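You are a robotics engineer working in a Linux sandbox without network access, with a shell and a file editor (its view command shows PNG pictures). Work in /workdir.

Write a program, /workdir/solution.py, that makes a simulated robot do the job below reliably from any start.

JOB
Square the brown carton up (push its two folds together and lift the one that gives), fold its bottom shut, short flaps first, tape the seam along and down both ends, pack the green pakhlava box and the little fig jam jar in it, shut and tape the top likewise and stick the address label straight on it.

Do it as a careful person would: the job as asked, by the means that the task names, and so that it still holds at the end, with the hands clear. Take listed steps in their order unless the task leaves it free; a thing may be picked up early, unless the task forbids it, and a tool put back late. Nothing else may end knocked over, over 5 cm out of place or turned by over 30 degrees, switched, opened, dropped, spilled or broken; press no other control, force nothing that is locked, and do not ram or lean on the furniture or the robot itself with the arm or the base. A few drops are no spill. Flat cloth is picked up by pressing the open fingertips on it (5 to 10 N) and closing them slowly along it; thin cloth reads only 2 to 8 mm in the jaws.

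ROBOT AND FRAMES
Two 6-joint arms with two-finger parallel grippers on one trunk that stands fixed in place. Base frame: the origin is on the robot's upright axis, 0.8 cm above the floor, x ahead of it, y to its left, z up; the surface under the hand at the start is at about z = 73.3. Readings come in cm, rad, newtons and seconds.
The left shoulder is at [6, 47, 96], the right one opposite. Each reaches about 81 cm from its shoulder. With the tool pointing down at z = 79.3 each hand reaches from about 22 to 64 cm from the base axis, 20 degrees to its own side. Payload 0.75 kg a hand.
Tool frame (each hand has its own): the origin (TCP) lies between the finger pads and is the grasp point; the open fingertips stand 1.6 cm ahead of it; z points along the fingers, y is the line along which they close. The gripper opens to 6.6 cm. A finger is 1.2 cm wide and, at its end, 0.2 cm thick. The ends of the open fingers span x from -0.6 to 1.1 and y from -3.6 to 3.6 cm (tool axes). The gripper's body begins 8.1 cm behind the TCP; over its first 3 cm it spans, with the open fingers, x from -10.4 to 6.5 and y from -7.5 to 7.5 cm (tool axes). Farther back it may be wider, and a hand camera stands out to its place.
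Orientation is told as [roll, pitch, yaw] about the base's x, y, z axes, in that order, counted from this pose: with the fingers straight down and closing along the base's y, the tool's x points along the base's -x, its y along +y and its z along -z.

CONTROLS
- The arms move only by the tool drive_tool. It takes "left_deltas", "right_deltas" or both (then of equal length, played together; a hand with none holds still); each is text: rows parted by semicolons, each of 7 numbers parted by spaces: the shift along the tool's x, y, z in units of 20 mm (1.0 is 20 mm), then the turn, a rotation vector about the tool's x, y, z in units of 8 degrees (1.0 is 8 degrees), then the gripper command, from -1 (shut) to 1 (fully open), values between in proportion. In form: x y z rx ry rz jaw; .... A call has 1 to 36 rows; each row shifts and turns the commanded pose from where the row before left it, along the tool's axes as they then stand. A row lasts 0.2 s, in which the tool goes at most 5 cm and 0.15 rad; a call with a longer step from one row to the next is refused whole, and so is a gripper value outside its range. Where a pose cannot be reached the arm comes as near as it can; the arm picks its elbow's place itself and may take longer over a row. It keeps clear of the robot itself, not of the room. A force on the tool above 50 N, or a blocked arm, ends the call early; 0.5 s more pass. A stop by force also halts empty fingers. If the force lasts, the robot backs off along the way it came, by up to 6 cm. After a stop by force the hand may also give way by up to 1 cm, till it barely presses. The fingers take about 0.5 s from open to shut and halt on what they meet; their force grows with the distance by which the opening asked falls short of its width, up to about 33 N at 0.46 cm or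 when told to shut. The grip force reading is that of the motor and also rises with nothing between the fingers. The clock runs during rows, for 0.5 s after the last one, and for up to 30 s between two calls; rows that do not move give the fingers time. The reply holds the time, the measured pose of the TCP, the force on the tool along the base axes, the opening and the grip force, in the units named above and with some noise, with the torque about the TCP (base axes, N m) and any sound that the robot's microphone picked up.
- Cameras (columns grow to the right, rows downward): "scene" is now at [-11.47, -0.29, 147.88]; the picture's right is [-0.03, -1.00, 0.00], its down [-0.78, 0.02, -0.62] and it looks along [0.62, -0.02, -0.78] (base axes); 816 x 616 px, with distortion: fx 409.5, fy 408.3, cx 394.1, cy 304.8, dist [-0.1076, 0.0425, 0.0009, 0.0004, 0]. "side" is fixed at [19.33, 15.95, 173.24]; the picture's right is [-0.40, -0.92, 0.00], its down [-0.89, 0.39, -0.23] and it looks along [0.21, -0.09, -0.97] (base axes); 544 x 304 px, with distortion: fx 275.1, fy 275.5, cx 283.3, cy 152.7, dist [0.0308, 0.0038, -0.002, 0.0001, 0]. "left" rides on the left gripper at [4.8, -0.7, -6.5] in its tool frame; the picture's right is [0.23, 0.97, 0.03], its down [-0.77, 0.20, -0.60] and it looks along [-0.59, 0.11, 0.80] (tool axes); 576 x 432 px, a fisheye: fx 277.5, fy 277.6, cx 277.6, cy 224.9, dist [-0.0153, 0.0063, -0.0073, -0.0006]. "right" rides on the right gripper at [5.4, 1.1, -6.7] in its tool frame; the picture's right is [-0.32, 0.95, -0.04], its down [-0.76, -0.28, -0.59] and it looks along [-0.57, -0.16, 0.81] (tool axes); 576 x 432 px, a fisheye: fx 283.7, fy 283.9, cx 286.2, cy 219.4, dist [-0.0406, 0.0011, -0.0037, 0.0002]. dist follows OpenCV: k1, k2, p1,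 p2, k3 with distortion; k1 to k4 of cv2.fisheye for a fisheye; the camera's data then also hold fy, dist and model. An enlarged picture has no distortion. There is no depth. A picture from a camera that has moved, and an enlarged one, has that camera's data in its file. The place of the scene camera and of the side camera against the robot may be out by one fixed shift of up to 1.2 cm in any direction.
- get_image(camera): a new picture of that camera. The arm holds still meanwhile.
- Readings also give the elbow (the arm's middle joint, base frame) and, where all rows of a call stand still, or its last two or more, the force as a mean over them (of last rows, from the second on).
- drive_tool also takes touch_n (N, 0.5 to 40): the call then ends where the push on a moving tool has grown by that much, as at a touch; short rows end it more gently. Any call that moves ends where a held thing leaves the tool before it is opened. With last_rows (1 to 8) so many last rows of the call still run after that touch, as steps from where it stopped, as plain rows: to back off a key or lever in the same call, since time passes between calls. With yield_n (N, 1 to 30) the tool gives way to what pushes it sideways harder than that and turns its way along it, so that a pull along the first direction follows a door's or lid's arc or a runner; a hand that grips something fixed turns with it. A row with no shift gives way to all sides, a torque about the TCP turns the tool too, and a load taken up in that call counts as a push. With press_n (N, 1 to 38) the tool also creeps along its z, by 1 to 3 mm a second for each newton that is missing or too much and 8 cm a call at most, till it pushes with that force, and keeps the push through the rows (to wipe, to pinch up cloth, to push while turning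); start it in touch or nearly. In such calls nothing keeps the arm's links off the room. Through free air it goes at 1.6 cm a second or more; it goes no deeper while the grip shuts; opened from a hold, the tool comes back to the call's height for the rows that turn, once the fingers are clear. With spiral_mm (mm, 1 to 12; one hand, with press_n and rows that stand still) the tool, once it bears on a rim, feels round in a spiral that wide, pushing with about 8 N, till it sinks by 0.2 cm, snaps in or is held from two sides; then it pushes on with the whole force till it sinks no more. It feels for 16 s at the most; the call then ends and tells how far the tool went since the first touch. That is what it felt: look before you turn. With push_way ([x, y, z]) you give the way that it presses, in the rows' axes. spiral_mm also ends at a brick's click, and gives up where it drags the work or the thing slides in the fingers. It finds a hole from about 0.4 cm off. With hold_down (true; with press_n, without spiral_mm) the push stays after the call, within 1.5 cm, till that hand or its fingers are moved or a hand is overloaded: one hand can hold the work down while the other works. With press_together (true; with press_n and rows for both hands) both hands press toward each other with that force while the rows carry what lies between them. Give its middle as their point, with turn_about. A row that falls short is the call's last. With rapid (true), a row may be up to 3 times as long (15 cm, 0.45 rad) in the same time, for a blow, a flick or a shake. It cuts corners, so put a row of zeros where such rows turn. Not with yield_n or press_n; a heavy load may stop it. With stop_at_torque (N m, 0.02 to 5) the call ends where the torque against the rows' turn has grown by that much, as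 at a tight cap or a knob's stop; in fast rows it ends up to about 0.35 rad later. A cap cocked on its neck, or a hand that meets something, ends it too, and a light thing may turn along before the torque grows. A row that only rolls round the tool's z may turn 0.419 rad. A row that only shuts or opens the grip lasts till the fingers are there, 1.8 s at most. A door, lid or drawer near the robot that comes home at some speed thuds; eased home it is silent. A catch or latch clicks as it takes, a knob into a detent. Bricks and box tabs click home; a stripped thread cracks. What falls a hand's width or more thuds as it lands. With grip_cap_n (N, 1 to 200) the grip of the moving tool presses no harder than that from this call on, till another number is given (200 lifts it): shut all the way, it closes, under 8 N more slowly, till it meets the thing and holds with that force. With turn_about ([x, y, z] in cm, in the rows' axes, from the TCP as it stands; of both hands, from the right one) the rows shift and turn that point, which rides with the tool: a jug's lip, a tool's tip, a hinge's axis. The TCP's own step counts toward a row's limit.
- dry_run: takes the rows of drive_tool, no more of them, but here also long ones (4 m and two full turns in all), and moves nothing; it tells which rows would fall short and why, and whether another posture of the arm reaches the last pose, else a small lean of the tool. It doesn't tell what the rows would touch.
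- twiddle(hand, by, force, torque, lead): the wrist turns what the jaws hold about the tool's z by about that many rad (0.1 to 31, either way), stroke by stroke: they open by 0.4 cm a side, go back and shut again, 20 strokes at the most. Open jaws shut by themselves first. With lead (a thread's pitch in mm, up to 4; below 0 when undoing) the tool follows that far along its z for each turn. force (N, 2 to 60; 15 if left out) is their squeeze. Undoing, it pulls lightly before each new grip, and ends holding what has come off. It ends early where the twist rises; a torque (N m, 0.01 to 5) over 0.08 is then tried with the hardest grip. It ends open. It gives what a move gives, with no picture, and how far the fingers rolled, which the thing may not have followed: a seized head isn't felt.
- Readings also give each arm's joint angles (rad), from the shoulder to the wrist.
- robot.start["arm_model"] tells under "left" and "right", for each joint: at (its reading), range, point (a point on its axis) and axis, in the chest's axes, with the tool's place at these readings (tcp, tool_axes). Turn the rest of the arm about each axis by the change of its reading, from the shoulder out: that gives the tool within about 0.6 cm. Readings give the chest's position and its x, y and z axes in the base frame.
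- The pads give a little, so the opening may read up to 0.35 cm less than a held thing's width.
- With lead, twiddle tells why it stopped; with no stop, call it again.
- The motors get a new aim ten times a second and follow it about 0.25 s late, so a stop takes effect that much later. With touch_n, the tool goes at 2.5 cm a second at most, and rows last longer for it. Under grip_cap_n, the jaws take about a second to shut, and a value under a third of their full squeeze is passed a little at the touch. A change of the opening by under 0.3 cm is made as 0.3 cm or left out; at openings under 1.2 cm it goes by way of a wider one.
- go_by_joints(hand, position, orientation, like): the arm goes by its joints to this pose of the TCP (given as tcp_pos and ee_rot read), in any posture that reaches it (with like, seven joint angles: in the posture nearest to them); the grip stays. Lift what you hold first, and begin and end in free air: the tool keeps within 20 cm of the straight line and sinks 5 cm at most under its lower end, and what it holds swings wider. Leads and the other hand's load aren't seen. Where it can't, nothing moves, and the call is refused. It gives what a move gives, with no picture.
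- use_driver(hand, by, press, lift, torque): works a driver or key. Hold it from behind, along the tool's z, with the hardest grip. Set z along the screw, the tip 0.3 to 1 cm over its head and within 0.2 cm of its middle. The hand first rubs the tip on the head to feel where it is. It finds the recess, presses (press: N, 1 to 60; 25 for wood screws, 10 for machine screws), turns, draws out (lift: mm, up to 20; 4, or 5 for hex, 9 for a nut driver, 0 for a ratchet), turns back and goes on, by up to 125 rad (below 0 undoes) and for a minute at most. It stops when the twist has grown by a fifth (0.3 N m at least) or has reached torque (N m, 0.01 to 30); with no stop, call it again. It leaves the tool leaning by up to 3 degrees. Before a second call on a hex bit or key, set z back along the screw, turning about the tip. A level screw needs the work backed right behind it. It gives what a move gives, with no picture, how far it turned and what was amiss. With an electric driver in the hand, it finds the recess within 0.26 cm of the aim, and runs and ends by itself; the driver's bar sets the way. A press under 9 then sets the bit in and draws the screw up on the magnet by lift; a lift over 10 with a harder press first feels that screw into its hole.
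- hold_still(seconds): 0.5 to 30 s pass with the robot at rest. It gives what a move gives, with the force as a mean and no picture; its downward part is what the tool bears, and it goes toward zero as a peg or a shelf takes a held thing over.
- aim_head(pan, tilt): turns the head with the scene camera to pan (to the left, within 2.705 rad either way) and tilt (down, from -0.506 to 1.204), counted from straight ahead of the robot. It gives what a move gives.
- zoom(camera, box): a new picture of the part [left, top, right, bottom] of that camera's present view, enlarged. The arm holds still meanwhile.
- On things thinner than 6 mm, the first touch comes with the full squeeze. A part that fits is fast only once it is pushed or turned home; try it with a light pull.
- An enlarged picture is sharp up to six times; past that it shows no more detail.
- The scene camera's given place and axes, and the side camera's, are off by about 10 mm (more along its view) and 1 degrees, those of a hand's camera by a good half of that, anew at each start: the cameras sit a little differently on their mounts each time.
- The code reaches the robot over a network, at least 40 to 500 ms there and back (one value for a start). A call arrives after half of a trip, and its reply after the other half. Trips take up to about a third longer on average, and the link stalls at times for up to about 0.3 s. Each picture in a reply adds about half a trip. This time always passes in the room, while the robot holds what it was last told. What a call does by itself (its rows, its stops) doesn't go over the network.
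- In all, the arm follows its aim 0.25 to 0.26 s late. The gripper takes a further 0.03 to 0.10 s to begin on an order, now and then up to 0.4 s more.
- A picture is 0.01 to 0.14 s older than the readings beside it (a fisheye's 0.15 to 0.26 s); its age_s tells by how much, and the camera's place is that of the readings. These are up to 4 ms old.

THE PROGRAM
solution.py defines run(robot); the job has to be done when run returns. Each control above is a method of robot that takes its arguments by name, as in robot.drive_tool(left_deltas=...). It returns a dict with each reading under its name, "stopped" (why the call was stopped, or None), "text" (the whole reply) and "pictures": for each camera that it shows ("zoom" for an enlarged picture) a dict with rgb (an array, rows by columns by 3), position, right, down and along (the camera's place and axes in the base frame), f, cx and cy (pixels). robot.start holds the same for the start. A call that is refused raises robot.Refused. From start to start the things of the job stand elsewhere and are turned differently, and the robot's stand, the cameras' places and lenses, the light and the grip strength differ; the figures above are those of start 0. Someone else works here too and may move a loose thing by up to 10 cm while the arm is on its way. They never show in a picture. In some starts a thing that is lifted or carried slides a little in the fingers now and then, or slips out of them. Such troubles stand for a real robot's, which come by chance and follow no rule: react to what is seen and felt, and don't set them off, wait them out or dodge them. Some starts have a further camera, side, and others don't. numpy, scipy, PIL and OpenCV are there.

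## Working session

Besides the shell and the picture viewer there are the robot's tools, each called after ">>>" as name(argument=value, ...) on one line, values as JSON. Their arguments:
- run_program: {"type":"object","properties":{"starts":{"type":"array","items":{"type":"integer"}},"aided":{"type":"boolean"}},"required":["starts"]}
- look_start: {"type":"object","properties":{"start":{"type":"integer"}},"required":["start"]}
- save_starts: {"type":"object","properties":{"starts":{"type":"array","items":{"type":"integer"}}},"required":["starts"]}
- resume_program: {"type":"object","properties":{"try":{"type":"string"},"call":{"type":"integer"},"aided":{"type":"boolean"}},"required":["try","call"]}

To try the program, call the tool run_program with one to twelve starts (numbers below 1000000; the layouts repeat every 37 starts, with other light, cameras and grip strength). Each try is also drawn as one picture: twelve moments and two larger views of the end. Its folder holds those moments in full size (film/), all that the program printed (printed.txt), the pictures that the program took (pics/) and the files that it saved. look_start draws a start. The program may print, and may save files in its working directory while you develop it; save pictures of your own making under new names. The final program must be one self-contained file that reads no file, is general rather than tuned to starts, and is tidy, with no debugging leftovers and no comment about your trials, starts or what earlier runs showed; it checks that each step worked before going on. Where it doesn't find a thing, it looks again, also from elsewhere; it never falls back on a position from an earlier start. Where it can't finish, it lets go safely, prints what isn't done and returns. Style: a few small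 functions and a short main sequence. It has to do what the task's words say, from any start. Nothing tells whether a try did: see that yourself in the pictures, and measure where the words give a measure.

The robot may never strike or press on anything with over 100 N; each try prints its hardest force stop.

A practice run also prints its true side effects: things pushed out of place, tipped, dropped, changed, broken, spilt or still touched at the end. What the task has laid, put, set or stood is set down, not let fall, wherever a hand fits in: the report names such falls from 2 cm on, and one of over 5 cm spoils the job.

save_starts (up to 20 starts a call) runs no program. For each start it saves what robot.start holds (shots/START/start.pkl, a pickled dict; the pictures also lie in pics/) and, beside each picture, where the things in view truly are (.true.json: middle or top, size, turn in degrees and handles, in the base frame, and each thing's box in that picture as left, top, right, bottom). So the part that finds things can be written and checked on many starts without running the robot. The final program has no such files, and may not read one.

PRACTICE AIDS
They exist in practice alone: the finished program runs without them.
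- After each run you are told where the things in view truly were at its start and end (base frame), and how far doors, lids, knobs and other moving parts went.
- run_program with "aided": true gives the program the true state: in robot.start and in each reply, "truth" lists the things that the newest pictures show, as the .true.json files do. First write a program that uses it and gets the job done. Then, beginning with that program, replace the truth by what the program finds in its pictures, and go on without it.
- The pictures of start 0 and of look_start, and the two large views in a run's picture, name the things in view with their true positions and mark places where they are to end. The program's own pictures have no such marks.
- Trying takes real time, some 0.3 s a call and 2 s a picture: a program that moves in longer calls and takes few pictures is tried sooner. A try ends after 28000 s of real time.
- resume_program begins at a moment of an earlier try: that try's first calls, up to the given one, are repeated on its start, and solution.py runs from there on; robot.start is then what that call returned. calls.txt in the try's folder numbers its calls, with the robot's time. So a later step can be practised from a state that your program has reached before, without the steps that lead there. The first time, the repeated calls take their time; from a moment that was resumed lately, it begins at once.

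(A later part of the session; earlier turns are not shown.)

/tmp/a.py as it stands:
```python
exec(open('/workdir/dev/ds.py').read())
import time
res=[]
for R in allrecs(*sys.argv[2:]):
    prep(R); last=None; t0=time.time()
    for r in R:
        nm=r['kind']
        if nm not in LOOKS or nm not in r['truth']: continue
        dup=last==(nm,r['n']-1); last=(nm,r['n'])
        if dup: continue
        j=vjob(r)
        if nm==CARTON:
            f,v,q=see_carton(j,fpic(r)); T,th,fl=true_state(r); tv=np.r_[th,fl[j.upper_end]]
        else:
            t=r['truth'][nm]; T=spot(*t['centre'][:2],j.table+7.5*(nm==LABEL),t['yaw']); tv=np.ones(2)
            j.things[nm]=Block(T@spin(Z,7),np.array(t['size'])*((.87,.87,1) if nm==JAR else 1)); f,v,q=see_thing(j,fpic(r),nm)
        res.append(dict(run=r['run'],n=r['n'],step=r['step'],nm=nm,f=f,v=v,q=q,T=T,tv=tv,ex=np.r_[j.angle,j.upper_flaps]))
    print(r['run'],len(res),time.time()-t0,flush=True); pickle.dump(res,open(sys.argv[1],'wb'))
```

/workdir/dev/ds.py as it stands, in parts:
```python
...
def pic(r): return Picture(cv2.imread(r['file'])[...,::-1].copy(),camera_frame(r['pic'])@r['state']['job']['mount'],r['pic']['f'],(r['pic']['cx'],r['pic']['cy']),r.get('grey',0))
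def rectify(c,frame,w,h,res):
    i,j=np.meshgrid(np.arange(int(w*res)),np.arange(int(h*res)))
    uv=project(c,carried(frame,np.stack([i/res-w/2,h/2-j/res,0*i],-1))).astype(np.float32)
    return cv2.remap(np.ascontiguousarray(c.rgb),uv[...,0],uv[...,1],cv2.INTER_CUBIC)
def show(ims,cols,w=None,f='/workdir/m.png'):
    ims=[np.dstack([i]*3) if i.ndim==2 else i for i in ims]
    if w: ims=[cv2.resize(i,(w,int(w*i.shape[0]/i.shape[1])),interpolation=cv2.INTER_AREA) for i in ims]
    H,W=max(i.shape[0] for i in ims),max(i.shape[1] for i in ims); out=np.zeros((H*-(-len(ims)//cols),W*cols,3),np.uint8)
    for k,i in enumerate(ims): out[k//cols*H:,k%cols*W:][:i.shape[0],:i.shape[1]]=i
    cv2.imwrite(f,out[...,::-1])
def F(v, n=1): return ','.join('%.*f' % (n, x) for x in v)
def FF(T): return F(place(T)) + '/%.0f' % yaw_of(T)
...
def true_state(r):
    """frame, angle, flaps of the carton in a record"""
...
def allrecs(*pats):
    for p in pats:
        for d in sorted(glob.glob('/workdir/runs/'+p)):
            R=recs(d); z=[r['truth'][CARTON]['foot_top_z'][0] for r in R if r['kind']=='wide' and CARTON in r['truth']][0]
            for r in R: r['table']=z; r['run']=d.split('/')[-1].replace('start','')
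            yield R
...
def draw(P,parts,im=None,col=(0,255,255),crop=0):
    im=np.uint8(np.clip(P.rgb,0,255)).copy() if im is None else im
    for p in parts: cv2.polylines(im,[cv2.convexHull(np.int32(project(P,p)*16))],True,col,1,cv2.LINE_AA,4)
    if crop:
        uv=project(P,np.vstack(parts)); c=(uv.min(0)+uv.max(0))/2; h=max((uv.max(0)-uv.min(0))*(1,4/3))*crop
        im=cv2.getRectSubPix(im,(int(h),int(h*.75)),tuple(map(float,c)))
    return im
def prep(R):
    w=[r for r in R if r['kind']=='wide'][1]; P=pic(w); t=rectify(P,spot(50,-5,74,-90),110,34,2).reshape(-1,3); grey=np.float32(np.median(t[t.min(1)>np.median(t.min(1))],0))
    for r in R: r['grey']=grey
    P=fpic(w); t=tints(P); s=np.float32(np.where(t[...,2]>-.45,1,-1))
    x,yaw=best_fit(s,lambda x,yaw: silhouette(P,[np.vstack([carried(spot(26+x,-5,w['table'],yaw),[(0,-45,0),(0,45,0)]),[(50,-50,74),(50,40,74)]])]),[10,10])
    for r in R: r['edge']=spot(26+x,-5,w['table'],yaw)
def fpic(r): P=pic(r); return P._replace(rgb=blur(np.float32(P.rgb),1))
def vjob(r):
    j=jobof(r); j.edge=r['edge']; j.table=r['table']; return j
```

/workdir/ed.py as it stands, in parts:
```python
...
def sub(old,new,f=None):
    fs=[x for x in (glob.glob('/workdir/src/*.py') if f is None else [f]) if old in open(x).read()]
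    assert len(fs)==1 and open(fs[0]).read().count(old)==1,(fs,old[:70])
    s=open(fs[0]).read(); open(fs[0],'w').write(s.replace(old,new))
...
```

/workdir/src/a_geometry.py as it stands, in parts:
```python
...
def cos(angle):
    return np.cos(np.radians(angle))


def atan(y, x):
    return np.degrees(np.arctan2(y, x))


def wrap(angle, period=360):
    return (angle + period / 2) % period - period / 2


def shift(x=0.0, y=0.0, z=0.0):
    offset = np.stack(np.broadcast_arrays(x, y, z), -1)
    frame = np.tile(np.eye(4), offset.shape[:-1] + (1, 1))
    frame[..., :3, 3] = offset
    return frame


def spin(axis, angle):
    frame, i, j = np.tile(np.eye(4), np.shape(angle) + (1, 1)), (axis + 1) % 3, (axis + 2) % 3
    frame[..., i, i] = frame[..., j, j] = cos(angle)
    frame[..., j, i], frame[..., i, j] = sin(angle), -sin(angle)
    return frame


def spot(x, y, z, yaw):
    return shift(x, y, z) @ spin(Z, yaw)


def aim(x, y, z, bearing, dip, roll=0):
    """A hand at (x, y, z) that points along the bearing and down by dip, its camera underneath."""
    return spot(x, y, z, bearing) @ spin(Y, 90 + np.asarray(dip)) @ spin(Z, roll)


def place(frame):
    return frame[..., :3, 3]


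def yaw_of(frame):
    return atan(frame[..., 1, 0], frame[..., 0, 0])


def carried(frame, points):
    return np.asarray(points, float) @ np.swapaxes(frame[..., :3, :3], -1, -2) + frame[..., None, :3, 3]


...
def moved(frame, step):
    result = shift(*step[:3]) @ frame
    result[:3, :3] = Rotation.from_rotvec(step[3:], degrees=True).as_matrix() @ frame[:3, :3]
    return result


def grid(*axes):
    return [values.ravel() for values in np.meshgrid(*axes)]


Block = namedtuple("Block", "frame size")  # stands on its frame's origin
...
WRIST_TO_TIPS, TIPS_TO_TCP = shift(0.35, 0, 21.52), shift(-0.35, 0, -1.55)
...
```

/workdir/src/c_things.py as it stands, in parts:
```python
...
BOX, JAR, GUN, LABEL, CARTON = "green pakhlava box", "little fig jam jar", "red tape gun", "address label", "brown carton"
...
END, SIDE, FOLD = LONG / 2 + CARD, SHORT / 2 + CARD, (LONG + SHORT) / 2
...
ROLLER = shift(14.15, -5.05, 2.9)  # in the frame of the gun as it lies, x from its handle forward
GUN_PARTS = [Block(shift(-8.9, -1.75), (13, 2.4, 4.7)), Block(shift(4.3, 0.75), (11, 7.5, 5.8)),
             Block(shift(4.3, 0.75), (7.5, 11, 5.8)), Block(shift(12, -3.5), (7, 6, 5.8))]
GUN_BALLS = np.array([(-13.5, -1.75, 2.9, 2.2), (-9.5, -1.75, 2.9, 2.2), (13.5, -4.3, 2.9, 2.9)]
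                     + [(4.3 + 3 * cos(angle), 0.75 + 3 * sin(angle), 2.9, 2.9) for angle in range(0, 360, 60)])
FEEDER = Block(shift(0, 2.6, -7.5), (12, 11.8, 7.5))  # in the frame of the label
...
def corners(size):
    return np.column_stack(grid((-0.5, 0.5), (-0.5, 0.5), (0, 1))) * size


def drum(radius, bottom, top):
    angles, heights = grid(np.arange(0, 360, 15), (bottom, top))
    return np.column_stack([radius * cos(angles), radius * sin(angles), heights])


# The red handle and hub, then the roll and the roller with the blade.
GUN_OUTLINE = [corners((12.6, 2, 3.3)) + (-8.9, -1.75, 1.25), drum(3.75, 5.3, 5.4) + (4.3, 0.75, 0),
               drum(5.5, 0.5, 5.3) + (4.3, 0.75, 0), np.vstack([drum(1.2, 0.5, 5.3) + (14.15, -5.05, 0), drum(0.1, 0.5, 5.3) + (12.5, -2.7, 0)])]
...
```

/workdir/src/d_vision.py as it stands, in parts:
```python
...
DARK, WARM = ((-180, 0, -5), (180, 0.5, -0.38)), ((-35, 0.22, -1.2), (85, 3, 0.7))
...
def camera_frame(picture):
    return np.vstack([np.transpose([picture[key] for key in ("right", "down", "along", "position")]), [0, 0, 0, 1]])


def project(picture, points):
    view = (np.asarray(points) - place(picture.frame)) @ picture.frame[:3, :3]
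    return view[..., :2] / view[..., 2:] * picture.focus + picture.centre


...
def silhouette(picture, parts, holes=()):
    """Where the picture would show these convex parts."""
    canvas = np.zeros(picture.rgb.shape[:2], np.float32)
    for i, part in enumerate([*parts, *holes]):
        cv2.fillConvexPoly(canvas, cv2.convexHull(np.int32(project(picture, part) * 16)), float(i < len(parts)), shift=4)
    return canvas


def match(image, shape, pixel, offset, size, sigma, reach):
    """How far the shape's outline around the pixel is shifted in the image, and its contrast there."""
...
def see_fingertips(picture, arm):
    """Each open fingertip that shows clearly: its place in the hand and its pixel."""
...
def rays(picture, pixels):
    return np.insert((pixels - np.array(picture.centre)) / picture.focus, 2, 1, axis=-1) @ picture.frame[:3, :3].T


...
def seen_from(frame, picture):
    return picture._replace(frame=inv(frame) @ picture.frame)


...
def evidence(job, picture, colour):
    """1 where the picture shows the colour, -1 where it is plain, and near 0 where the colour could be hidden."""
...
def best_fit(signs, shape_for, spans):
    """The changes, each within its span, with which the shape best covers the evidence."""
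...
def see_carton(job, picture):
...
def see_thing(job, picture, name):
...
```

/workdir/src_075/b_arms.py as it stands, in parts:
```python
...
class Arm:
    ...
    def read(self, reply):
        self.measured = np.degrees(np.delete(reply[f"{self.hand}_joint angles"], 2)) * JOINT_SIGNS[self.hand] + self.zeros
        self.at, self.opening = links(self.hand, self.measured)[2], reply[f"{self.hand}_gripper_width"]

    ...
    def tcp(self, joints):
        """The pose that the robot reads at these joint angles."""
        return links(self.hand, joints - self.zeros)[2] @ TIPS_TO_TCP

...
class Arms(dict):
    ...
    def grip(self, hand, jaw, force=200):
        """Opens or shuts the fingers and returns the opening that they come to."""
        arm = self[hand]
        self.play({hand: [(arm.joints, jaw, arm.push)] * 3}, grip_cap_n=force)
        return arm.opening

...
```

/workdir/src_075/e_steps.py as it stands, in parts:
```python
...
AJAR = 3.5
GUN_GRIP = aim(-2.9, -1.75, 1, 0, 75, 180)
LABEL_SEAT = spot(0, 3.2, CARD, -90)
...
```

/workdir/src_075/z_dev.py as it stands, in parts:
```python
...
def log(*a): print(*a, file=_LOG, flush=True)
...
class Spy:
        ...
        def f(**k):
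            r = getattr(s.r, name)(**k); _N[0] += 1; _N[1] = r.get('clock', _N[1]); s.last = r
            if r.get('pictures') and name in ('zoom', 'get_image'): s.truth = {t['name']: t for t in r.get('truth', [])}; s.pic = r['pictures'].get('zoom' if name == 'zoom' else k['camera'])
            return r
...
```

```bash
cd /workdir && sleep 60; cat /tmp/o1; cp /tmp/a.py dev/vtest.py; cat > dev/vrep.py <<'EOF'
exec(open('/workdir/dev/ds.py').read())
res=[x for f in sys.argv[1:] for x in pickle.load(open(f,'rb'))]
for x in res: x['e']=np.r_[place(x['f']-x['T'])[:2],wrap(yaw_of(x['f'])-yaw_of(x['T']))*(x['nm']!=JAR)]
for run in sorted({x['run'] for x in res}):
    c=np.median([x['e'] for x in res if x['run']==run and x['nm']==CARTON],0); print(run,F(c),end=' | ')
    for x in res:
        if x['run']==run: x['e']=x['e']-c
print()
groups={}
for x in res: groups.setdefault((x['nm'][:5],x['step']),[]).append(x)
for k,g in groups.items():
    e=np.array([x['e'] for x in g]); d=np.array([x['v']-x['tv'] for x in g])*(1 if k[0]=='brown' else 100); q=[x['q'] for x in g]
    print(*k,len(g),'mean',F(np.median(e,0)),'max',F(abs(e).max(0)),'| v',F(np.median(d,0),0),'max',F(abs(d).max(0),0),'| q %.2f %.2f'%(min(q),np.median(q)))
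for x in res:
    if abs(x['e'][:2]).max()>.7 or abs(x['e'][2])>3 or x['q']<.7 or abs(x['v']-x['tv']).max()>25: print(x['run'],x['n'],x['step'],x['nm'][:5],F(x['e']),F(x['v'],0),'true',F(x['tv'],0),'%.2f'%x['q'])
EOF
python3 dev/vrep.py /tmp/r1.pkl /tmp/r2.pkl | cut -c1-170 | head -90
```

```text
075_10 65 104.188716173172
075_2 91 48.734174966812134
075_4 155 102.4317741394043
075_7 216 97.99339604377747
073_13 0.2,-0.4,-0.5 | 073_14 1.1,0.2,1.9 | 073_16 -0.4,-0.1,-0.0 | 073_19 -0.7,0.1,0.1 | 075_10 -0.6,0.3,0.4 | 075_2 0.4,-0.4,-0.1 | 075_4 -0.2,-0.2,-0.7 | 075_7 -0.6,0.
green survey 8 mean -0.0,-0.2,-0.2 max 0.5,0.3,1.5 | v -2,-3 max 2,5 | q 1.70 1.83
littl survey 8 mean -0.1,-0.2,-0.1 max 0.4,0.2,1.9 | v -5,-0 max 6,0 | q 1.57 1.85
addre survey 8 mean -0.4,-0.2,-0.7 max 0.7,0.5,1.7 | v -0,0 max 0,0 | q 1.33 1.54
red t survey 8 mean -0.5,0.3,-0.0 max 1.0,0.8,1.0 | v 0,0 max 0,0 | q 0.88 0.98
red t room 9 mean -0.5,0.3,0.5 max 1.0,0.9,1.3 | v -0,0 max 0,0 | q 0.88 0.95
brown square 24 mean -0.1,-0.0,-0.4 max 0.4,0.3,1.6 | v -1,0,-0,-0,0 max 3,0,0,0,0 | q 1.29 1.49
brown t1 16 mean 0.0,-0.0,-0.2 max 0.3,0.2,1.6 | v 1,0,1,0,-0 max 2,31,6,5,2 | q 1.29 1.52
brown bshort 16 mean -0.0,-0.0,0.2 max 0.2,0.1,1.0 | v -1,2,5,3,-2 max 1,19,13,19,4 | q 1.16 1.37
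brown bfar 8 mean 0.0,0.0,0.2 max 0.1,0.1,0.7 | v -1,4,3,3,-3 max 1,20,10,4,4 | q 1.29 1.37
brown bnear 16 mean -0.2,0.0,0.5 max 0.7,0.5,1.8 | v -0,2,-0,2,-2 max 3,14,31,34,4 | q 0.91 1.23
brown blong 24 mean 0.0,-0.0,0.1 max 0.3,0.1,1.6 | v 0,2,1,3,3 max 1,11,34,6,8 | q 1.07 1.28
red t btape 14 mean -0.5,0.3,0.0 max 1.0,0.9,0.9 | v -0,0 max 0,0 | q 0.80 0.97
brown btape 28 mean 0.0,-0.0,0.0 max 0.2,0.1,2.0 | v -0,0,-1,2,2 max 1,11,35,45,56 | q 1.01 1.21
brown t2 18 mean -0.1,0.0,0.2 max 0.3,0.2,1.2 | v -0,-0,-0,-0,-0 max 1,7,41,44,12 | q 1.10 1.25
brown t3 10 mean 0.0,0.0,0.0 max 0.2,0.2,1.3 | v -0,1,1,1,-0 max 1,2,5,5,1 | q 1.21 1.58
brown slide 10 mean 0.1,-0.1,-0.2 max 0.2,0.1,1.1 | v -0,2,4,4,0 max 1,2,5,5,16 | q 1.67 1.80
brown spread 10 mean 0.3,-0.0,-0.4 max 0.4,0.2,0.8 | v -0,1,4,4,1 max 1,2,30,5,4 | q 0.91 1.40
green box 12 mean 0.1,-0.2,-0.3 max 0.4,0.5,1.1 | v -2,-4 max 7,10 | q 1.55 1.74
brown box 15 mean 0.2,0.0,-0.3 max 0.3,0.2,0.6 | v -0,2,3,5,-1 max 1,8,3,6,20 | q 1.10 1.44
littl jar 10 mean -0.0,-0.2,-0.1 max 7.4,12.3,0.7 | v -6,0 max 10,0 | q 0.31 1.75
brown jar 15 mean 0.2,0.0,-0.3 max 0.3,0.2,1.4 | v -0,2,3,5,-0 max 1,27,4,8,22 | q 1.05 1.41
brown back 10 mean 0.2,0.0,-0.4 max 0.2,0.2,0.6 | v -0,3,3,5,-1 max 1,6,4,6,2 | q 1.34 1.45
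brown tshort 15 mean 0.0,0.1,-0.1 max 0.1,0.3,0.7 | v -0,7,3,5,-1 max 1,18,13,6,22 | q 1.18 1.44
brown tfar 5 mean 0.0,0.1,-0.3 max 0.1,0.2,0.5 | v -0,0,3,5,-1 max 1,9,11,6,2 | q 1.39 1.54
brown tnear 10 mean -0.2,0.1,0.5 max 0.4,0.3,1.3 | v -0,3,6,-0,-1 max 1,14,13,1,2 | q 1.23 1.32
brown tlong 15 mean -0.1,-0.0,0.1 max 0.2,0.2,1.3 | v -0,3,1,1,1 max 1,15,16,39,15 | q 1.19 1.35
red t ttape 9 mean -0.5,0.4,0.0 max 1.1,1.0,0.8 | v -0,-0 max 0,0 | q 0.92 0.97
brown ttape 28 mean -0.0,0.1,0.3 max 0.5,0.5,1.5 | v -0,1,0,0,-2 max 1,13,41,52,12 | q 0.77 1.36
addre label 8 mean -0.1,-0.4,-0.8 max 0.7,0.4,1.1 | v -0,-0 max 0,0 | q 1.25 1.57
brown label 8 mean -0.1,-0.1,0.4 max 0.2,0.1,0.9 | v -0,3,-1,4,-1 max 0,7,9,21,8 | q 1.25 1.45
075_10 299 ttape brown 0.0,-0.1,0.6 90,93,49,89,90 true 90,90,90,90,90 1.41
075_10 315 ttape brown 0.0,-0.0,1.5 90,90,90,45,93 true 90,90,90,90,90 1.35
075_2 103 bnear brown -0.2,0.0,0.7 90,88,111,39,-3 true 91,87,85,38,-1 1.27
075_4 40 survey red t -1.0,0.3,0.2 1,1 true 1,1 0.98
075_4 43 room red t -1.0,0.3,0.2 1,1 true 1,1 1.01
075_4 129 btape red t -1.0,0.4,0.0 1,1 true 1,1 1.00
075_4 155 btape brown -0.1,-0.1,2.0 90,87,61,45,92 true 90,90,90,90,90 1.15
075_4 159 t2 brown -0.0,0.0,0.5 90,91,52,46,96 true 90,90,90,90,90 1.10
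075_4 183 spread brown 0.3,-0.0,-0.4 90,1,30,4,3 true 90,-0,0,0,1 0.91
075_4 216 jar brown 0.2,0.2,-0.3 90,27,1,-15,-17 true 90,-0,0,-20,-16 1.41
075_4 267 tlong brown 0.0,-0.2,1.1 90,88,85,75,54 true 90,86,86,38,39 1.31
075_4 278 ttape red t -1.0,0.4,-0.4 1,1 true 1,1 0.97
075_4 281 ttape red t -1.1,0.4,-0.4 1,1 true 1,1 1.01
075_7 177 spread brown 0.4,-0.1,-0.7 90,1,29,5,2 true 90,-0,0,1,1 0.96
073_13 40 survey red t -0.7,-0.3,-0.3 1,1 true 1,1 1.11
073_13 104 bnear brown -0.1,-0.0,-0.1 90,86,54,41,-3 true 91,87,85,39,-0 1.27
073_13 129 blong brown -0.0,-0.1,0.1 90,99,54,52,49 true 91,88,88,51,50 1.36
073_13 130 btape red t -0.7,-0.3,-0.8 1,1 true 1,1 1.14
073_13 136 btape brown -0.1,-0.1,-0.1 90,96,54,52,49 true 91,88,88,51,50 1.36
073_13 139 btape brown 0.1,-0.1,-0.1 90,83,53,52,50 true 91,88,88,51,50 1.26
073_13 165 t2 brown -0.1,0.1,0.5 90,93,49,88,91 true 91,90,90,90,90 1.46
073_13 218 jar littl 7.4,12.3,0.5 1,1 true 1,1 0.31
073_13 220 jar littl 7.1,11.8,0.5 1,1 true 1,1 0.33
073_13 276 tlong brown -0.1,-0.1,0.0 90,93,87,77,43 true 91,87,87,39,39 1.48
073_16 80 t1 brown -0.1,-0.0,-0.4 85,31,2,4,-2 true 85,-0,0,0,0 1.54
073_16 107 bnear brown -0.0,-0.0,0.0 90,94,65,72,-2 true 90,86,85,38,0 1.42
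073_16 109 bnear brown -0.1,0.0,0.2 90,90,65,70,-2 true 90,86,85,38,0 1.31
073_16 133 btape red t -0.8,0.0,0.6 1,1 true 1,1 0.80
073_16 150 btape brown 0.0,0.0,-0.1 90,91,74,80,36 true 90,90,90,90,90 1.01
073_16 154 btape brown 0.0,0.0,-0.0 90,90,74,76,34 true 90,90,90,90,90 1.09
073_19 40 survey red t -0.4,0.8,0.6 1,1 true 1,1 1.02
073_19 43 room red t -0.4,0.9,1.1 1,1 true 1,1 0.90
073_19 49 room red t -0.4,0.7,0.5 1,1 true 1,1 1.03
073_19 53 room red t -0.4,0.9,1.3 1,1 true 1,1 0.88
073_19 116 bnear brown -0.3,0.4,0.4 90,96,63,43,-4 true 88,83,88,38,0 1.25
073_19 137 btape red t -0.5,0.9,-0.0 1,1 true 1,1 0.92
073_19 139 btape red t -0.5,0.9,0.3 1,1 true 1,1 0.90
073_19 220 jar littl -1.0,-0.5,-0.1 1,1 true 1,1 0.59
073_19 294 ttape red t -0.5,1.0,0.7 1,1 true 1,1 0.94
073_19 297 ttape red t -0.5,0.9,0.6 1,1 true 1,1 0.95
073_19 321 ttape brown -0.3,0.5,-1.4 90,94,91,39,80 true 90,90,90,90,90 0.77
```

```bash
cd /workdir && cat > /tmp/b.py <<'EOF'
exec(open('/workdir/dev/ds.py').read())
ims=[]
for R in allrecs('075*','073_start1[3469]'):
    prep(R); r=[r for r in R if r['kind']==GUN and GUN in r['truth']][0]; j=vjob(r); t=r['truth'][GUN]; T=spot(*t['centre'][:2],j.table,t['yaw'])
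    j.things[GUN]=Block(T,np.ones(3)); P=fpic(r); f,v,q=see_thing(j,P,GUN); s=evidence(j,P,RED)
    def parts(x,y,yaw,R_,hz,hx,L,W,H): return [carried(f@spot(x,y,0,yaw),p) for p in(corners((12.6+L,2+W,3.3+H))+(-8.9+hx,-1.75,1.25-H/2),drum(3.75+R_,5.3+hz,5.4+hz)+(4.3,.75,0))]
    sp=np.array([.7,.7,4,.5,1,.7,1,.5,.7])
    x=differential_evolution(lambda v:-np.vdot(silhouette(P,parts(*v)),s)+20*np.sum((v/sp)**2),np.outer(sp,[-1,1]),popsize=6,maxiter=120,recombination=.9,tol=0,polish=False).x
    print(r['run'],t['yaw'],F(x,2),FF(inv(T)@f)); ims.append(draw(P,parts(*x*0),crop=1.1))
show(ims[:3],3,500)
EOF
python3 /tmp/b.py; grep -h -A1 'take_item.*w[45]' runs/075_start*/log.txt | grep take_item | awk '{print $7}' | tr '\n' ' '
```

```text
075_10 30.0 -0.56,-0.14,-0.34,0.03,-0.02,0.70,0.09,-0.17,-0.06 -0.4,1.1,0.0/1
075_2 -1.0 -0.11,-0.14,-0.19,-0.06,-0.21,0.55,-0.01,-0.15,-0.06 -0.3,-0.2,0.0/-0
075_4 23.0 -0.54,-0.21,0.21,-0.10,-0.07,0.70,0.07,-0.19,-0.27 -1.1,0.6,0.0/-0
075_7 50.0 -0.50,-0.01,-0.37,-0.06,0.13,0.69,0.28,0.00,-0.10 -0.7,0.9,0.0/-0
073_13 -15.0 0.05,-0.07,0.38,-0.02,-0.13,0.52,0.14,-0.11,-0.07 -0.4,-0.8,0.0/-1
073_14 70.0 -0.48,-0.16,0.34,-0.10,0.01,0.70,0.02,-0.13,-0.33 0.9,-0.8,0.0/1
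073_16 61.0 -0.51,-0.13,0.68,-0.11,0.05,0.70,0.02,-0.21,-0.36 -0.5,0.9,0.0/0
073_19 -4.0 -0.21,-0.11,-0.37,-0.03,-0.30,0.70,0.06,0.04,-0.24 -1.2,0.8,0.0/0
```

View /workdir/m.png

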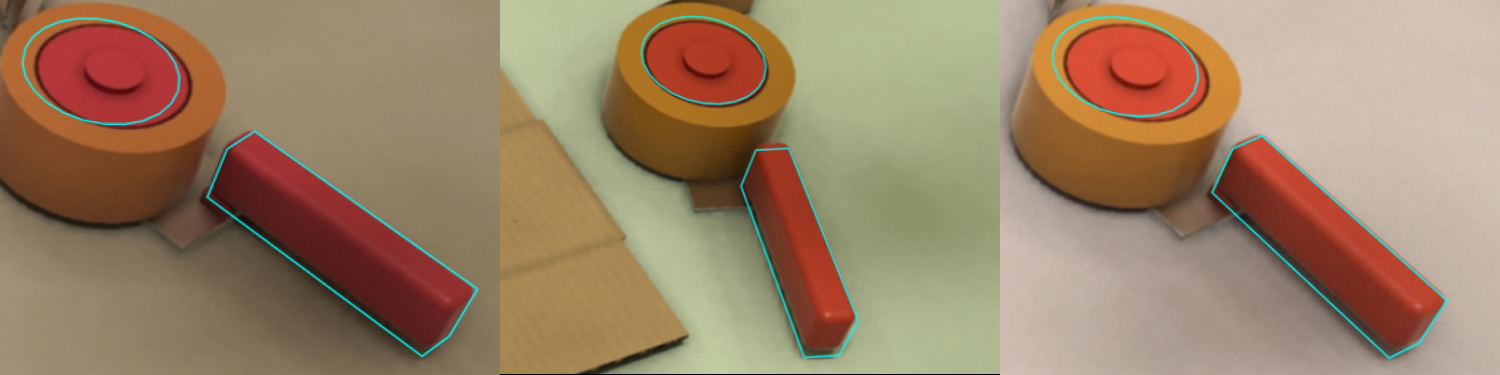

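```bash
cd /workdir && cat > /tmp/e.py <<'EOF'
from ed import *
s=open('/workdir/src/c_things.py').read()
s=s.replace('4.3, 0.75','3.55, 0.65').replace('(4.3 + 3 * cos(angle), 0.75 +','(3.55 + 3 * cos(angle), 0.65 +').replace('corners((12.6, 2, 3.3)) + (-8.9, -1.75, 1.25), drum(3.75,','corners((12.7, 1.9, 3.2)) + (-8.95, -1.8, 1.3), drum(3.7,')
open('/workdir/src/c_things.py','w').write(s)
sub("GUN_GRIP = aim(-2.9, -1.75, 1, 0, 75, 180)","GUN_GRIP = aim(-3.2, -1.8, 1, 0, 75, 180)")
open('/workdir/src/d_vision.py','a').write('''def see_held_gun(job, picture):
    """The gun's frame; it may have slid and drooped between the pads."""
    def shape(frame):
        return silhouette(seen_from(frame, picture), GUN_OUTLINE)

    def slid(x, z, droop):
        return arm.at @ shift(x, 0, z - 1.5) @ spin(Y, droop) @ shift(z=1.5) @ inv(arm.load.grip)

    arm = job.arms[RIGHT]
    signs = evidence(job, picture, WARM)
    frame = slid(*best_fit(signs, lambda *changes: shape(slid(*changes)), [2, 2, 25]))
    return frame, match(signs, shape(frame), project(picture, place(frame)), 0, 901, 3, 0)[1]


''')
EOF
PYTHONPATH=. python3 /tmp/e.py; cat > /tmp/b.py <<'EOF'
exec(open('/workdir/dev/ds.py').read())
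ims=[]
for R in allrecs('075*','073_start1[369]'):
    prep(R); print(R[0]['run'],end=' ')
    for r in R:
        if r['kind']!='held '+GUN or GUN not in r['truth']: continue
        j=vjob(r); t=r['truth'][GUN]; a=j.arms[RIGHT]; G0=a.at@inv(a.load.grip)
        def G(r): T = moved(G0, np.r_[0, 0, 0, r]); T[:3, 3] = t['centre']; return T @ shift(z=-2.9)
        T = G(least_squares(lambda r: np.r_[(carried(G(r), [(-9.35, -1.78, 2.9)])[0] - t['handles'][0]) / .05, (np.degrees(np.arccos(G(r)[2, 2])) - t['tilt']) / .3, r * .002], np.zeros(3)).x)
        P=fpic(r); f,q=see_held_gun(j,P)
        c=[x for x in R if x['n']==r['n']-1][0]; cf=see_carton(vjob(c),fpic(c))[0]
        print(r['step'][0],F(place(inv(cf)@f@ROLLER-inv(j.carton)@T@ROLLER)),'q%.1f |'%q,end=' '); ims.append(draw(P,[carried(f,p) for p in GUN_OUTLINE])[60:570,270:550])
    print()
show(ims[::3][:7],7,230)
EOF
python3 /tmp/b.py
```

```text
075_10 b -0.2,-0.2,-0.4 q0.8 | t 0.0,-0.1,-0.4 q0.8 | t 1.5,0.5,-0.8 q0.8 | t 0.9,0.1,-0.8 q0.9 | 
075_2 b -0.1,-0.3,-0.4 q1.0 | b 0.4,-0.1,0.2 q1.0 | b -0.6,-0.1,-0.3 q0.9 | 
075_4 b -0.2,0.2,-0.4 q0.8 | t 0.1,0.2,-0.4 q0.8 | t 1.0,0.4,0.4 q0.7 | t -0.3,-0.4,-0.5 q0.7 | 
075_7 b -0.7,-0.3,-0.6 q0.8 | t -0.1,0.0,-0.5 q0.7 | 
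073_13 b -0.1,-0.2,0.2 q1.0 | t 0.2,-0.1,0.1 q0.8 | t 0.4,0.1,0.3 q0.6 | 
073_16 b 0.3,-0.1,-0.1 q0.8 | 
073_19 b -0.8,-0.2,-0.7 q0.8 | t -0.5,-0.1,-0.7 q0.8 | t -1.6,-0.2,-2.4 q0.7 | t 3.5,2.0,-2.1 q0.7 | 
```

View /workdir/m.png

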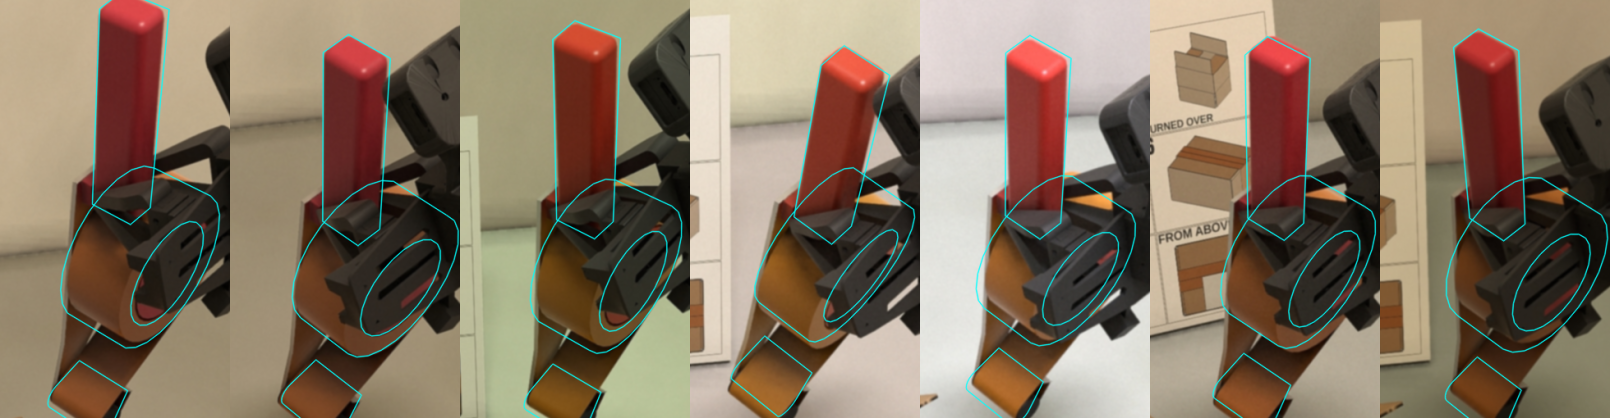

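```bash
cd /workdir && cat dev/xw.py; cat > /tmp/b.py <<'EOF'
exec(open('/workdir/dev/ds.py').read())
ims=[]
for R in allrecs('075_start[47]','075_start10','073_start13'):
    prep(R)
    r=[r for r in R if r['kind']=='held '+LABEL][0]; j=vjob(r); a=j.arms[LEFT]; G0=a.at@inv(a.load.grip); t=r['truth'][LABEL]
    print(r['run'],FF(G0),t['centre'],t['yaw'],t['tilt'],t['foot_top_z'],'rim',FF(j.rim),'grip bearing %.0f'%atan(a.load.grip[1,2],a.load.grip[0,2]),'end',FF(inv(true_state(R[-1])[0])@spot(*R[-1]['truth'][LABEL]['centre'],R[-1]['truth'][LABEL]['yaw'])),FF(true_state(R[-1])[0]))
    ims.append(draw(pic(r),[carried(G0,corners((7.6,11.4,0)))])); ims.append(pic(R[-1]).rgb[130:480,170:640])
show(ims[::2]+ims[1::2],4,420)
EOF
python3 /tmp/b.py
```

```text
def walls(job):
    try: _walls(job)
    except Trouble as e: log("WALLS", e)
    park(job)
def _walls(job):
    for h, k in [(RIGHT, -1)]:
        job.travel({h: Way(job.rim @ aim(-k * (END + 7), -5 if k < 0 else 6, 1, 130 if k < 0 else -40, 22, 90 * k), WIDE_OPEN)})
        if FAKE: continue
        p = job.robot.get_image(camera=h)['pictures'][h]; v = carried(inv(camera_frame(p)) @ job.rim, [(-k * END, 0, -5)])[0]
        a = np.arctan2(norm(v[:2]), v[2]); c = np.array([p['cx'], p['cy']]) + p['f'] * a * v[:2] / norm(v[:2]); c = np.clip(c, (161, 121), (414, 310))
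        z = job.robot.zoom(camera=h, box=[int(x) for x in (*c - (160, 120), *c + (160, 120))])['pictures']['zoom']
        cv2.imwrite('w%03d%s.jpg' % (_N[0], h[0]), np.ascontiguousarray(z['rgb'][..., ::-1]))
STEPS = [x for n, s in STEPS for x in ([(n, lambda job, s=s: (walls(job), UNTIL2(), s(job)))] if n in ('t2', 'label') else [(n, s)])]
def UNTIL2():
    if OPT.get('stopw') == _N[2]: raise RuntimeError('done')
075_4 49.6,-11.3,87.8/-131 [49.3, -11.1, 85.9] -136.0 21 [83.6, 88.2] rim 47.6,-13.6,83.8/-41 grip bearing 50 end 0.0,3.6,10.5/-86 42.8,-10.2,73.5/-38
075_7 42.0,-9.7,87.0/-148 [42.3, -9.4, 85.7] -150.0 19 [83.6, 87.8] rim 39.6,-11.4,83.4/-58 grip bearing 50 end -0.2,3.5,10.6/-90 37.8,-7.2,73.1/-56
075_10 43.4,-10.5,88.7/-149 [44.3, -9.8, 87.4] -150.0 22 [85.1, 89.8] rim 40.9,-12.1,85.0/-59 grip bearing 50 end -0.2,4.1,10.4/-91 40.9,-11.8,74.7/-58
073_13 44.6,-7.9,89.0/-143 [44.4, -8.0, 87.1] -146.0 18 [85.2, 89.1] rim 42.3,-9.7,85.0/-53 grip bearing 40 end -0.0,2.7,10.6/-90 39.6,-5.6,74.7/-49
```

View /workdir/m.png

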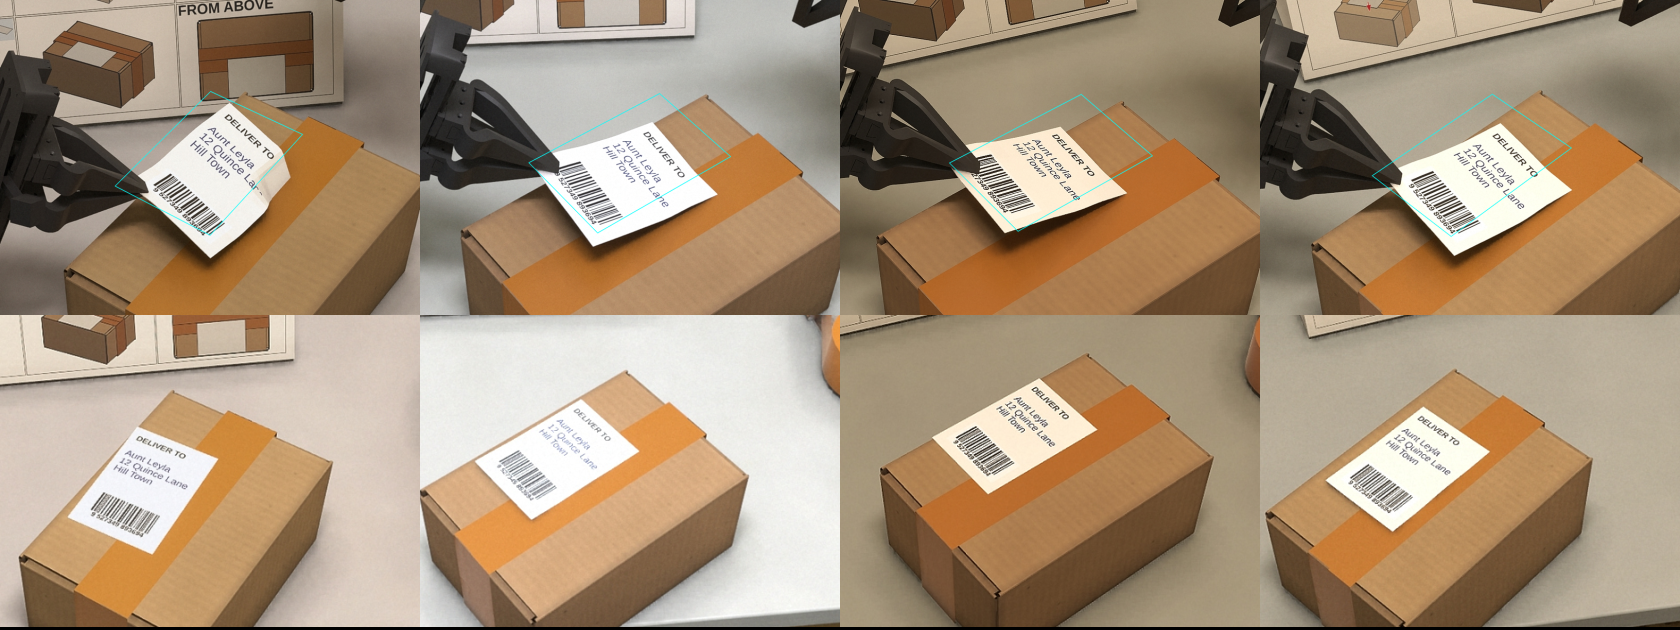

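```bash
cd /workdir && cat > /tmp/b.py <<'EOF'
exec(open('/workdir/dev/ds.py').read())
ims=[]
def col(P,pts):
    uv=np.int32(project(P,pts)); return np.log(np.median(P.rgb[uv[:,1].clip(0,611),uv[:,0].clip(0,815)],0)+4)
for R in allrecs('075*','073_start1[39]','072_start1'):
    prep(R)
    for step in('blong','t2','label'):
        rr=[r for r in R if r['kind']==CARTON and r['step']==step]
        if not rr: continue
        r=rr[0]; j=vjob(r); P=fpic(r); j.carton=see_carton(j,P)[0]; Q=seen_from(j.rim,P); out=[r['run'],step]
        for xs,zs in(((-9,-8,-7),.2),((7,8,9),.2),(-END,(-1,-1.5,-2)),(-END,(-2.5,-3,-3.5))):
            c=[col(Q,np.column_stack(grid(xs,y+np.linspace(-.8,.8,9),zs))) for y in(-4.3,0,4.3)]
            if step!='blong' or xs==-END: out+=[F((c[1]-(c[0]+c[2])/2)*100,0),'(%.0f)'%(100*norm(c[0]-c[2]))]
        print(*out)
        if step!='blong': ims.append(np.uint8(np.clip(rectify(Q,shift(-END,0,-4)@spin(Z,-90)@spin(X,90),17,12,9)*1.5,0,255)))
for f in sorted(glob.glob('runs/073*/w*r.jpg'))[:6]: ims.append(cv2.resize(cv2.imread(f)[...,::-1],(153,108),interpolation=cv2.INTER_AREA))
show(ims,9)
EOF
python3 /tmp/b.py
```

```text
075_10 blong 38,25,12 (101) 17,6,-11 (48)
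075_10 t2 7,-14,-53 (8) 5,-17,-56 (6) 17,11,9 (4) 20,14,14 (5)
075_10 label 7,-15,-52 (4) 5,-17,-55 (1) 21,18,24 (9) 23,20,27 (8)
075_2 blong -3,-3,-3 (7) 23,11,-3 (66)
075_4 blong 14,4,-10 (44) 22,12,-4 (65)
075_4 t2 4,-12,-58 (7) 4,-13,-60 (5) 16,8,3 (3) 18,10,6 (3)
075_4 label 5,-12,-55 (6) 4,-13,-58 (0) 13,-0,-11 (6) 14,2,-7 (4)
075_7 blong 18,7,-8 (53) 21,10,-7 (62)
075_7 t2 7,-13,-57 (7) 4,-15,-62 (7) 25,22,28 (3) 26,23,30 (2)
075_7 label 6,-12,-56 (2) 5,-14,-59 (1) 22,18,24 (12) 24,21,27 (12)
073_13 blong 20,12,-2 (53) 16,6,-10 (44)
073_13 t2 5,-15,-54 (7) 5,-16,-56 (6) 16,11,12 (7) 20,15,19 (11)
073_13 label 6,-15,-53 (4) 5,-16,-54 (1) 21,17,23 (10) 23,20,27 (10)
073_19 blong 22,12,-4 (50) 21,10,-6 (47)
073_19 t2 7,-14,-63 (6) 5,-16,-67 (6) -1,-1,-1 (7) 1,1,1 (7)
072_1 blong 34,25,14 (101) 16,7,-1 (41)
072_1 t2 6,-13,-53 (7) 5,-14,-56 (7) -1,-1,-1 (6) 0,0,0 (5)
```

View /workdir/m.png

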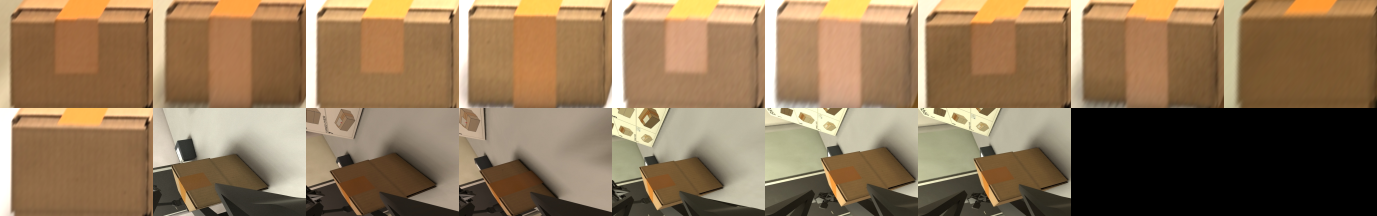

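```bash
cd /workdir; cat > /tmp/b.py <<'EOF'
exec(open('/workdir/dev/ds.py').read())
ims=[]
def table_colour(rgb):
    return np.median(rgb[rgb.min(2) >= np.median(rgb.min(2))], 0)
for R in allrecs('075_start[47]','075_start10'):
    prep(R)
    for i,r in enumerate(R):
        if not r['kind'].startswith('hand'): continue
        nm=r['kind'][5:]; j=vjob(r); a=j.arms[LEFT]; P=fpic(r); P=P._replace(frame=a.at@TIPS_TO_TCP@inv(a.tcp(a.measured))@camera_frame(r['pic']),grey=table_colour(P.rgb))
        f,v,q=see_thing(j,P,nm); f2,v2,q2=see_thing(j,fpic(R[i+1]),nm)
        print(r['run'],r['n'],nm[:5],P.rgb.shape,'%.0f'%P.focus,F(place(f-f2)),'%.1f'%(yaw_of(f)-yaw_of(f2)),F(v,2),F(v2,2),'q %.2f %.2f'%(q,q2))
EOF
python3 /tmp/b.py; grep -h 'grip:' runs/075_start*/log.txt | grep ' l e' | awk '{print $NF}' | tr '\n' ' '
```

```text
075_4 192 green (576, 576, 3) 287 103.6,-43.8,0.0 -29.7 1.00,0.99 0.98,0.98 q 0.08 1.92
075_4 195 green (576, 576, 3) 287 0.1,-0.2,0.0 -0.2 0.92,0.97 0.98,0.97 q 1.66 1.68
075_4 208 littl (576, 576, 3) 287 14.0,10.3,0.0 1.2 0.90,1.00 0.95,1.00 q 0.24 1.86
075_4 211 littl (576, 576, 3) 287 0.0,0.2,0.0 1.5 0.90,1.00 0.95,1.00 q 1.37 1.73
075_7 186 green (576, 576, 3) 288 34.8,-35.0,0.0 45.2 0.93,0.96 0.98,0.95 q 0.28 1.81
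075_7 189 green (576, 576, 3) 288 0.2,0.2,0.0 0.2 0.95,0.99 0.98,0.96 q 1.28 1.70
075_7 202 littl (576, 576, 3) 288 36.9,-21.7,0.0 1.1 0.97,1.00 0.95,1.00 q 0.02 1.87
075_7 205 littl (576, 576, 3) 288 -0.1,0.3,0.0 0.7 0.90,1.00 0.95,1.00 q 1.73 1.78
075_10 189 green (576, 576, 3) 316 98.7,-40.3,0.0 14.3 0.99,0.99 0.99,0.95 q 0.07 1.70
075_10 192 green (576, 576, 3) 316 -0.2,1.2,0.0 0.0 1.00,1.00 0.99,0.95 q 1.21 1.58
075_10 205 littl (576, 576, 3) 316 40.5,-25.6,0.0 1.1 0.99,1.00 0.94,1.00 q 0.17 1.75
075_10 208 littl (576, 576, 3) 316 0.0,1.3,0.0 -0.9 0.93,1.00 0.94,1.00 q 1.57 1.68
w0.2 w0.2 w5.3 w6.6 w4.5 w6.6 w0.2 w0.2 w0.0 w0.2 w0.2 w0.2 w0.2 w5.7 w6.6 w4.3 w6.6 w0.2 w0.2 w0.2 w0.2 w0.2 w5.4 w6.5 w4.7 w6.6 w0.3 w0.2 w0.1 
```

```bash
cd /workdir && sed -n 1,45p src/d_vision.py && grep -n '^def \|^class ' src/d_vision.py && cat > /tmp/b.py <<'EOF'
exec(open('/workdir/dev/ds.py').read())
ims=[]
def table_colour(rgb):
    return np.median(rgb[rgb.min(2) >= np.median(rgb.min(2))], 0)
for R in allrecs('075_start[47]','075_start10'):
    prep(R)
    for i,r in enumerate(R):
        if not r['kind'].startswith('hand') or not R[i-2]['kind'].startswith('hand'): continue
        nm=r['kind'][5:]; j=vjob(r); a=j.arms[LEFT]; P=fpic(r); P=P._replace(frame=a.at@TIPS_TO_TCP@inv(a.tcp(a.measured))@camera_frame(r['pic']),grey=table_colour(P.rgb))
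        off=[]
        for t,px in see_fingertips(P,a):
            p=place(a.at@shift(*t))-place(P.frame); ray=rays(P,px); off.append(p-ray*(p@ray)/(ray@ray))
        f2,v2,q2=see_thing(j,fpic(R[i+1]),nm); f0=see_thing(j,P,nm)[0]
        if off: P=P._replace(frame=shift(*np.mean(off,0))@P.frame)
        f,v,q=see_thing(j,P,nm)
        print(r['run'],r['n'],nm[:5],[F(o) for o in off],'before',F(place(f0-f2)),'after',F(place(f-f2)))
EOF
python3 /tmp/b.py
```

```text
# ------------------------------------------------------------------ seeing

Picture = namedtuple("Picture", "rgb frame focus centre grey")  # grey: the table's colour
# Colours: the least and the most hue, saturation and brightness, all against the table's.
BROWN, RED = ((20, 0.17, -1.3), (85, 0.62, 0.4)), ((-35, 0.5, -1.2), (30, 3, 0.7))
GREEN, YELLOW = ((110, 0.25, -1.7), (180, 3, 0.4)), ((65, 0.55, -0.8), (100, 3, 0.6))
DARK, WARM = ((-180, 0, -5), (180, 0.5, -0.38)), ((-35, 0.22, -1.2), (85, 3, 0.7))
# The colour that tells a thing (a label by its feeder), and how far to either side its turn is sought.
LOOKS = {CARTON: (BROWN, 45), GUN: (RED, 180), BOX: (GREEN, 90), JAR: (YELLOW, 0), LABEL: (DARK, 60)}
FINGER = np.array([(side * x, y, -depth) for depth, x, thickness in ((0, 0.5, 0.1), (0.3, 0.6, 0.11), (5.7, 2.4, 1.9))
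                   for side in (-1, 1) for y in (0, thickness)])
SHOWN_POSES = [(20, 11, 106, 120, 5, 20), (18, 7, 112, 95, 45, 10), (25, 5, 107, 40, 0, 70), (31, 8, 93, 20, 0, 25),
               (41, 14, 89, 90, 30, 15), (39, 7, 89, 100, 50, 45), (32, 6, 89, 105, 55, 20), (27, 11, 91, 145, 65, 25)]


def camera_frame(picture):
    return np.vstack([np.transpose([picture[key] for key in ("right", "down", "along", "position")]), [0, 0, 0, 1]])


def project(picture, points):
    view = (np.asarray(points) - place(picture.frame)) @ picture.frame[:3, :3]
    return view[..., :2] / view[..., 2:] * picture.focus + picture.centre


def look(job, point, half):
    """An enlarged picture from the scene camera, about 2 * half wide at the point."""
    lens, (x, y, depth) = job.lens, carried(inv(job.eye), [point])[0]
    middle = np.array([x, y]) / depth * lens["f"] * (1 + lens["dist"][0] * (x * x + y * y) / depth ** 2)
    reach = half * lens["f"] / depth * np.array([1, 0.75])
    middle = np.clip(middle + (lens["cx"], lens["cy"]), reach, lens["rgb"].shape[1::-1] - reach - 1)
    picture = job.robot.zoom(camera="scene", box=[int(edge) for edge in (*middle - reach, *middle + reach)])["pictures"]["zoom"]
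    job.eye = camera_frame(picture) @ job.mount
    return Picture(blur(np.float32(picture["rgb"]), 1), job.eye, picture["f"], (picture["cx"], picture["cy"]), job.grey)


def blur(image, sigma):
    return cv2.GaussianBlur(image, (0, 0), sigma)


def silhouette(picture, parts, holes=()):
    """Where the picture would show these convex parts."""
    canvas = np.zeros(picture.rgb.shape[:2], np.float32)
    for i, part in enumerate([*parts, *holes]):
        cv2.fillConvexPoly(canvas, cv2.convexHull(np.int32(project(picture, part) * 16)), float(i < len(parts)), shift=4)
    return canvas
16:def camera_frame(picture):
20:def project(picture, points):
25:def look(job, point, half):
36:def blur(image, sigma):
40:def silhouette(picture, parts, holes=()):
48:def match(image, shape, pixel, offset, size, sigma, reach):
57:def see_fingertips(picture, arm):
69:def calibrate(job):
96:def rays(picture, pixels):
100:def level_with(picture, pixel, height):
106:def seen_from(frame, picture):
110:def tints(picture):
115:def evidence(job, picture, colour):
124:def best_fit(signs, shape_for, spans):
133:def locate(job, picture, name, expected, outline, guesses, spans):
158:def see_carton(job, picture):
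169:def see_thing(job, picture, name):
180:def see_held_gun(job, picture):
075_4 195 green ['0.1,0.0,0.1', '-0.2,0.6,0.0'] before 0.1,-0.2,0.0 after 0.1,0.1,0.0
075_4 211 littl ['-0.1,-0.0,0.2', '0.3,-0.4,0.5'] before 0.0,0.2,0.0 after -0.1,-0.3,0.0
075_7 189 green ['0.2,-0.1,0.3', '0.3,0.2,0.2'] before 0.2,0.2,0.0 after 0.5,0.2,0.0
075_7 205 littl ['-0.1,-0.2,0.3', '0.1,-0.1,0.2'] before -0.1,0.3,0.0 after 0.0,-0.0,0.0
075_10 192 green ['-0.1,-0.5,0.4', '0.1,-1.0,0.1'] before -0.2,1.2,0.0 after -0.1,0.4,0.0
075_10 208 littl ['-0.2,-1.1,0.2'] before 0.0,1.3,0.0 after -0.1,0.2,0.0
```

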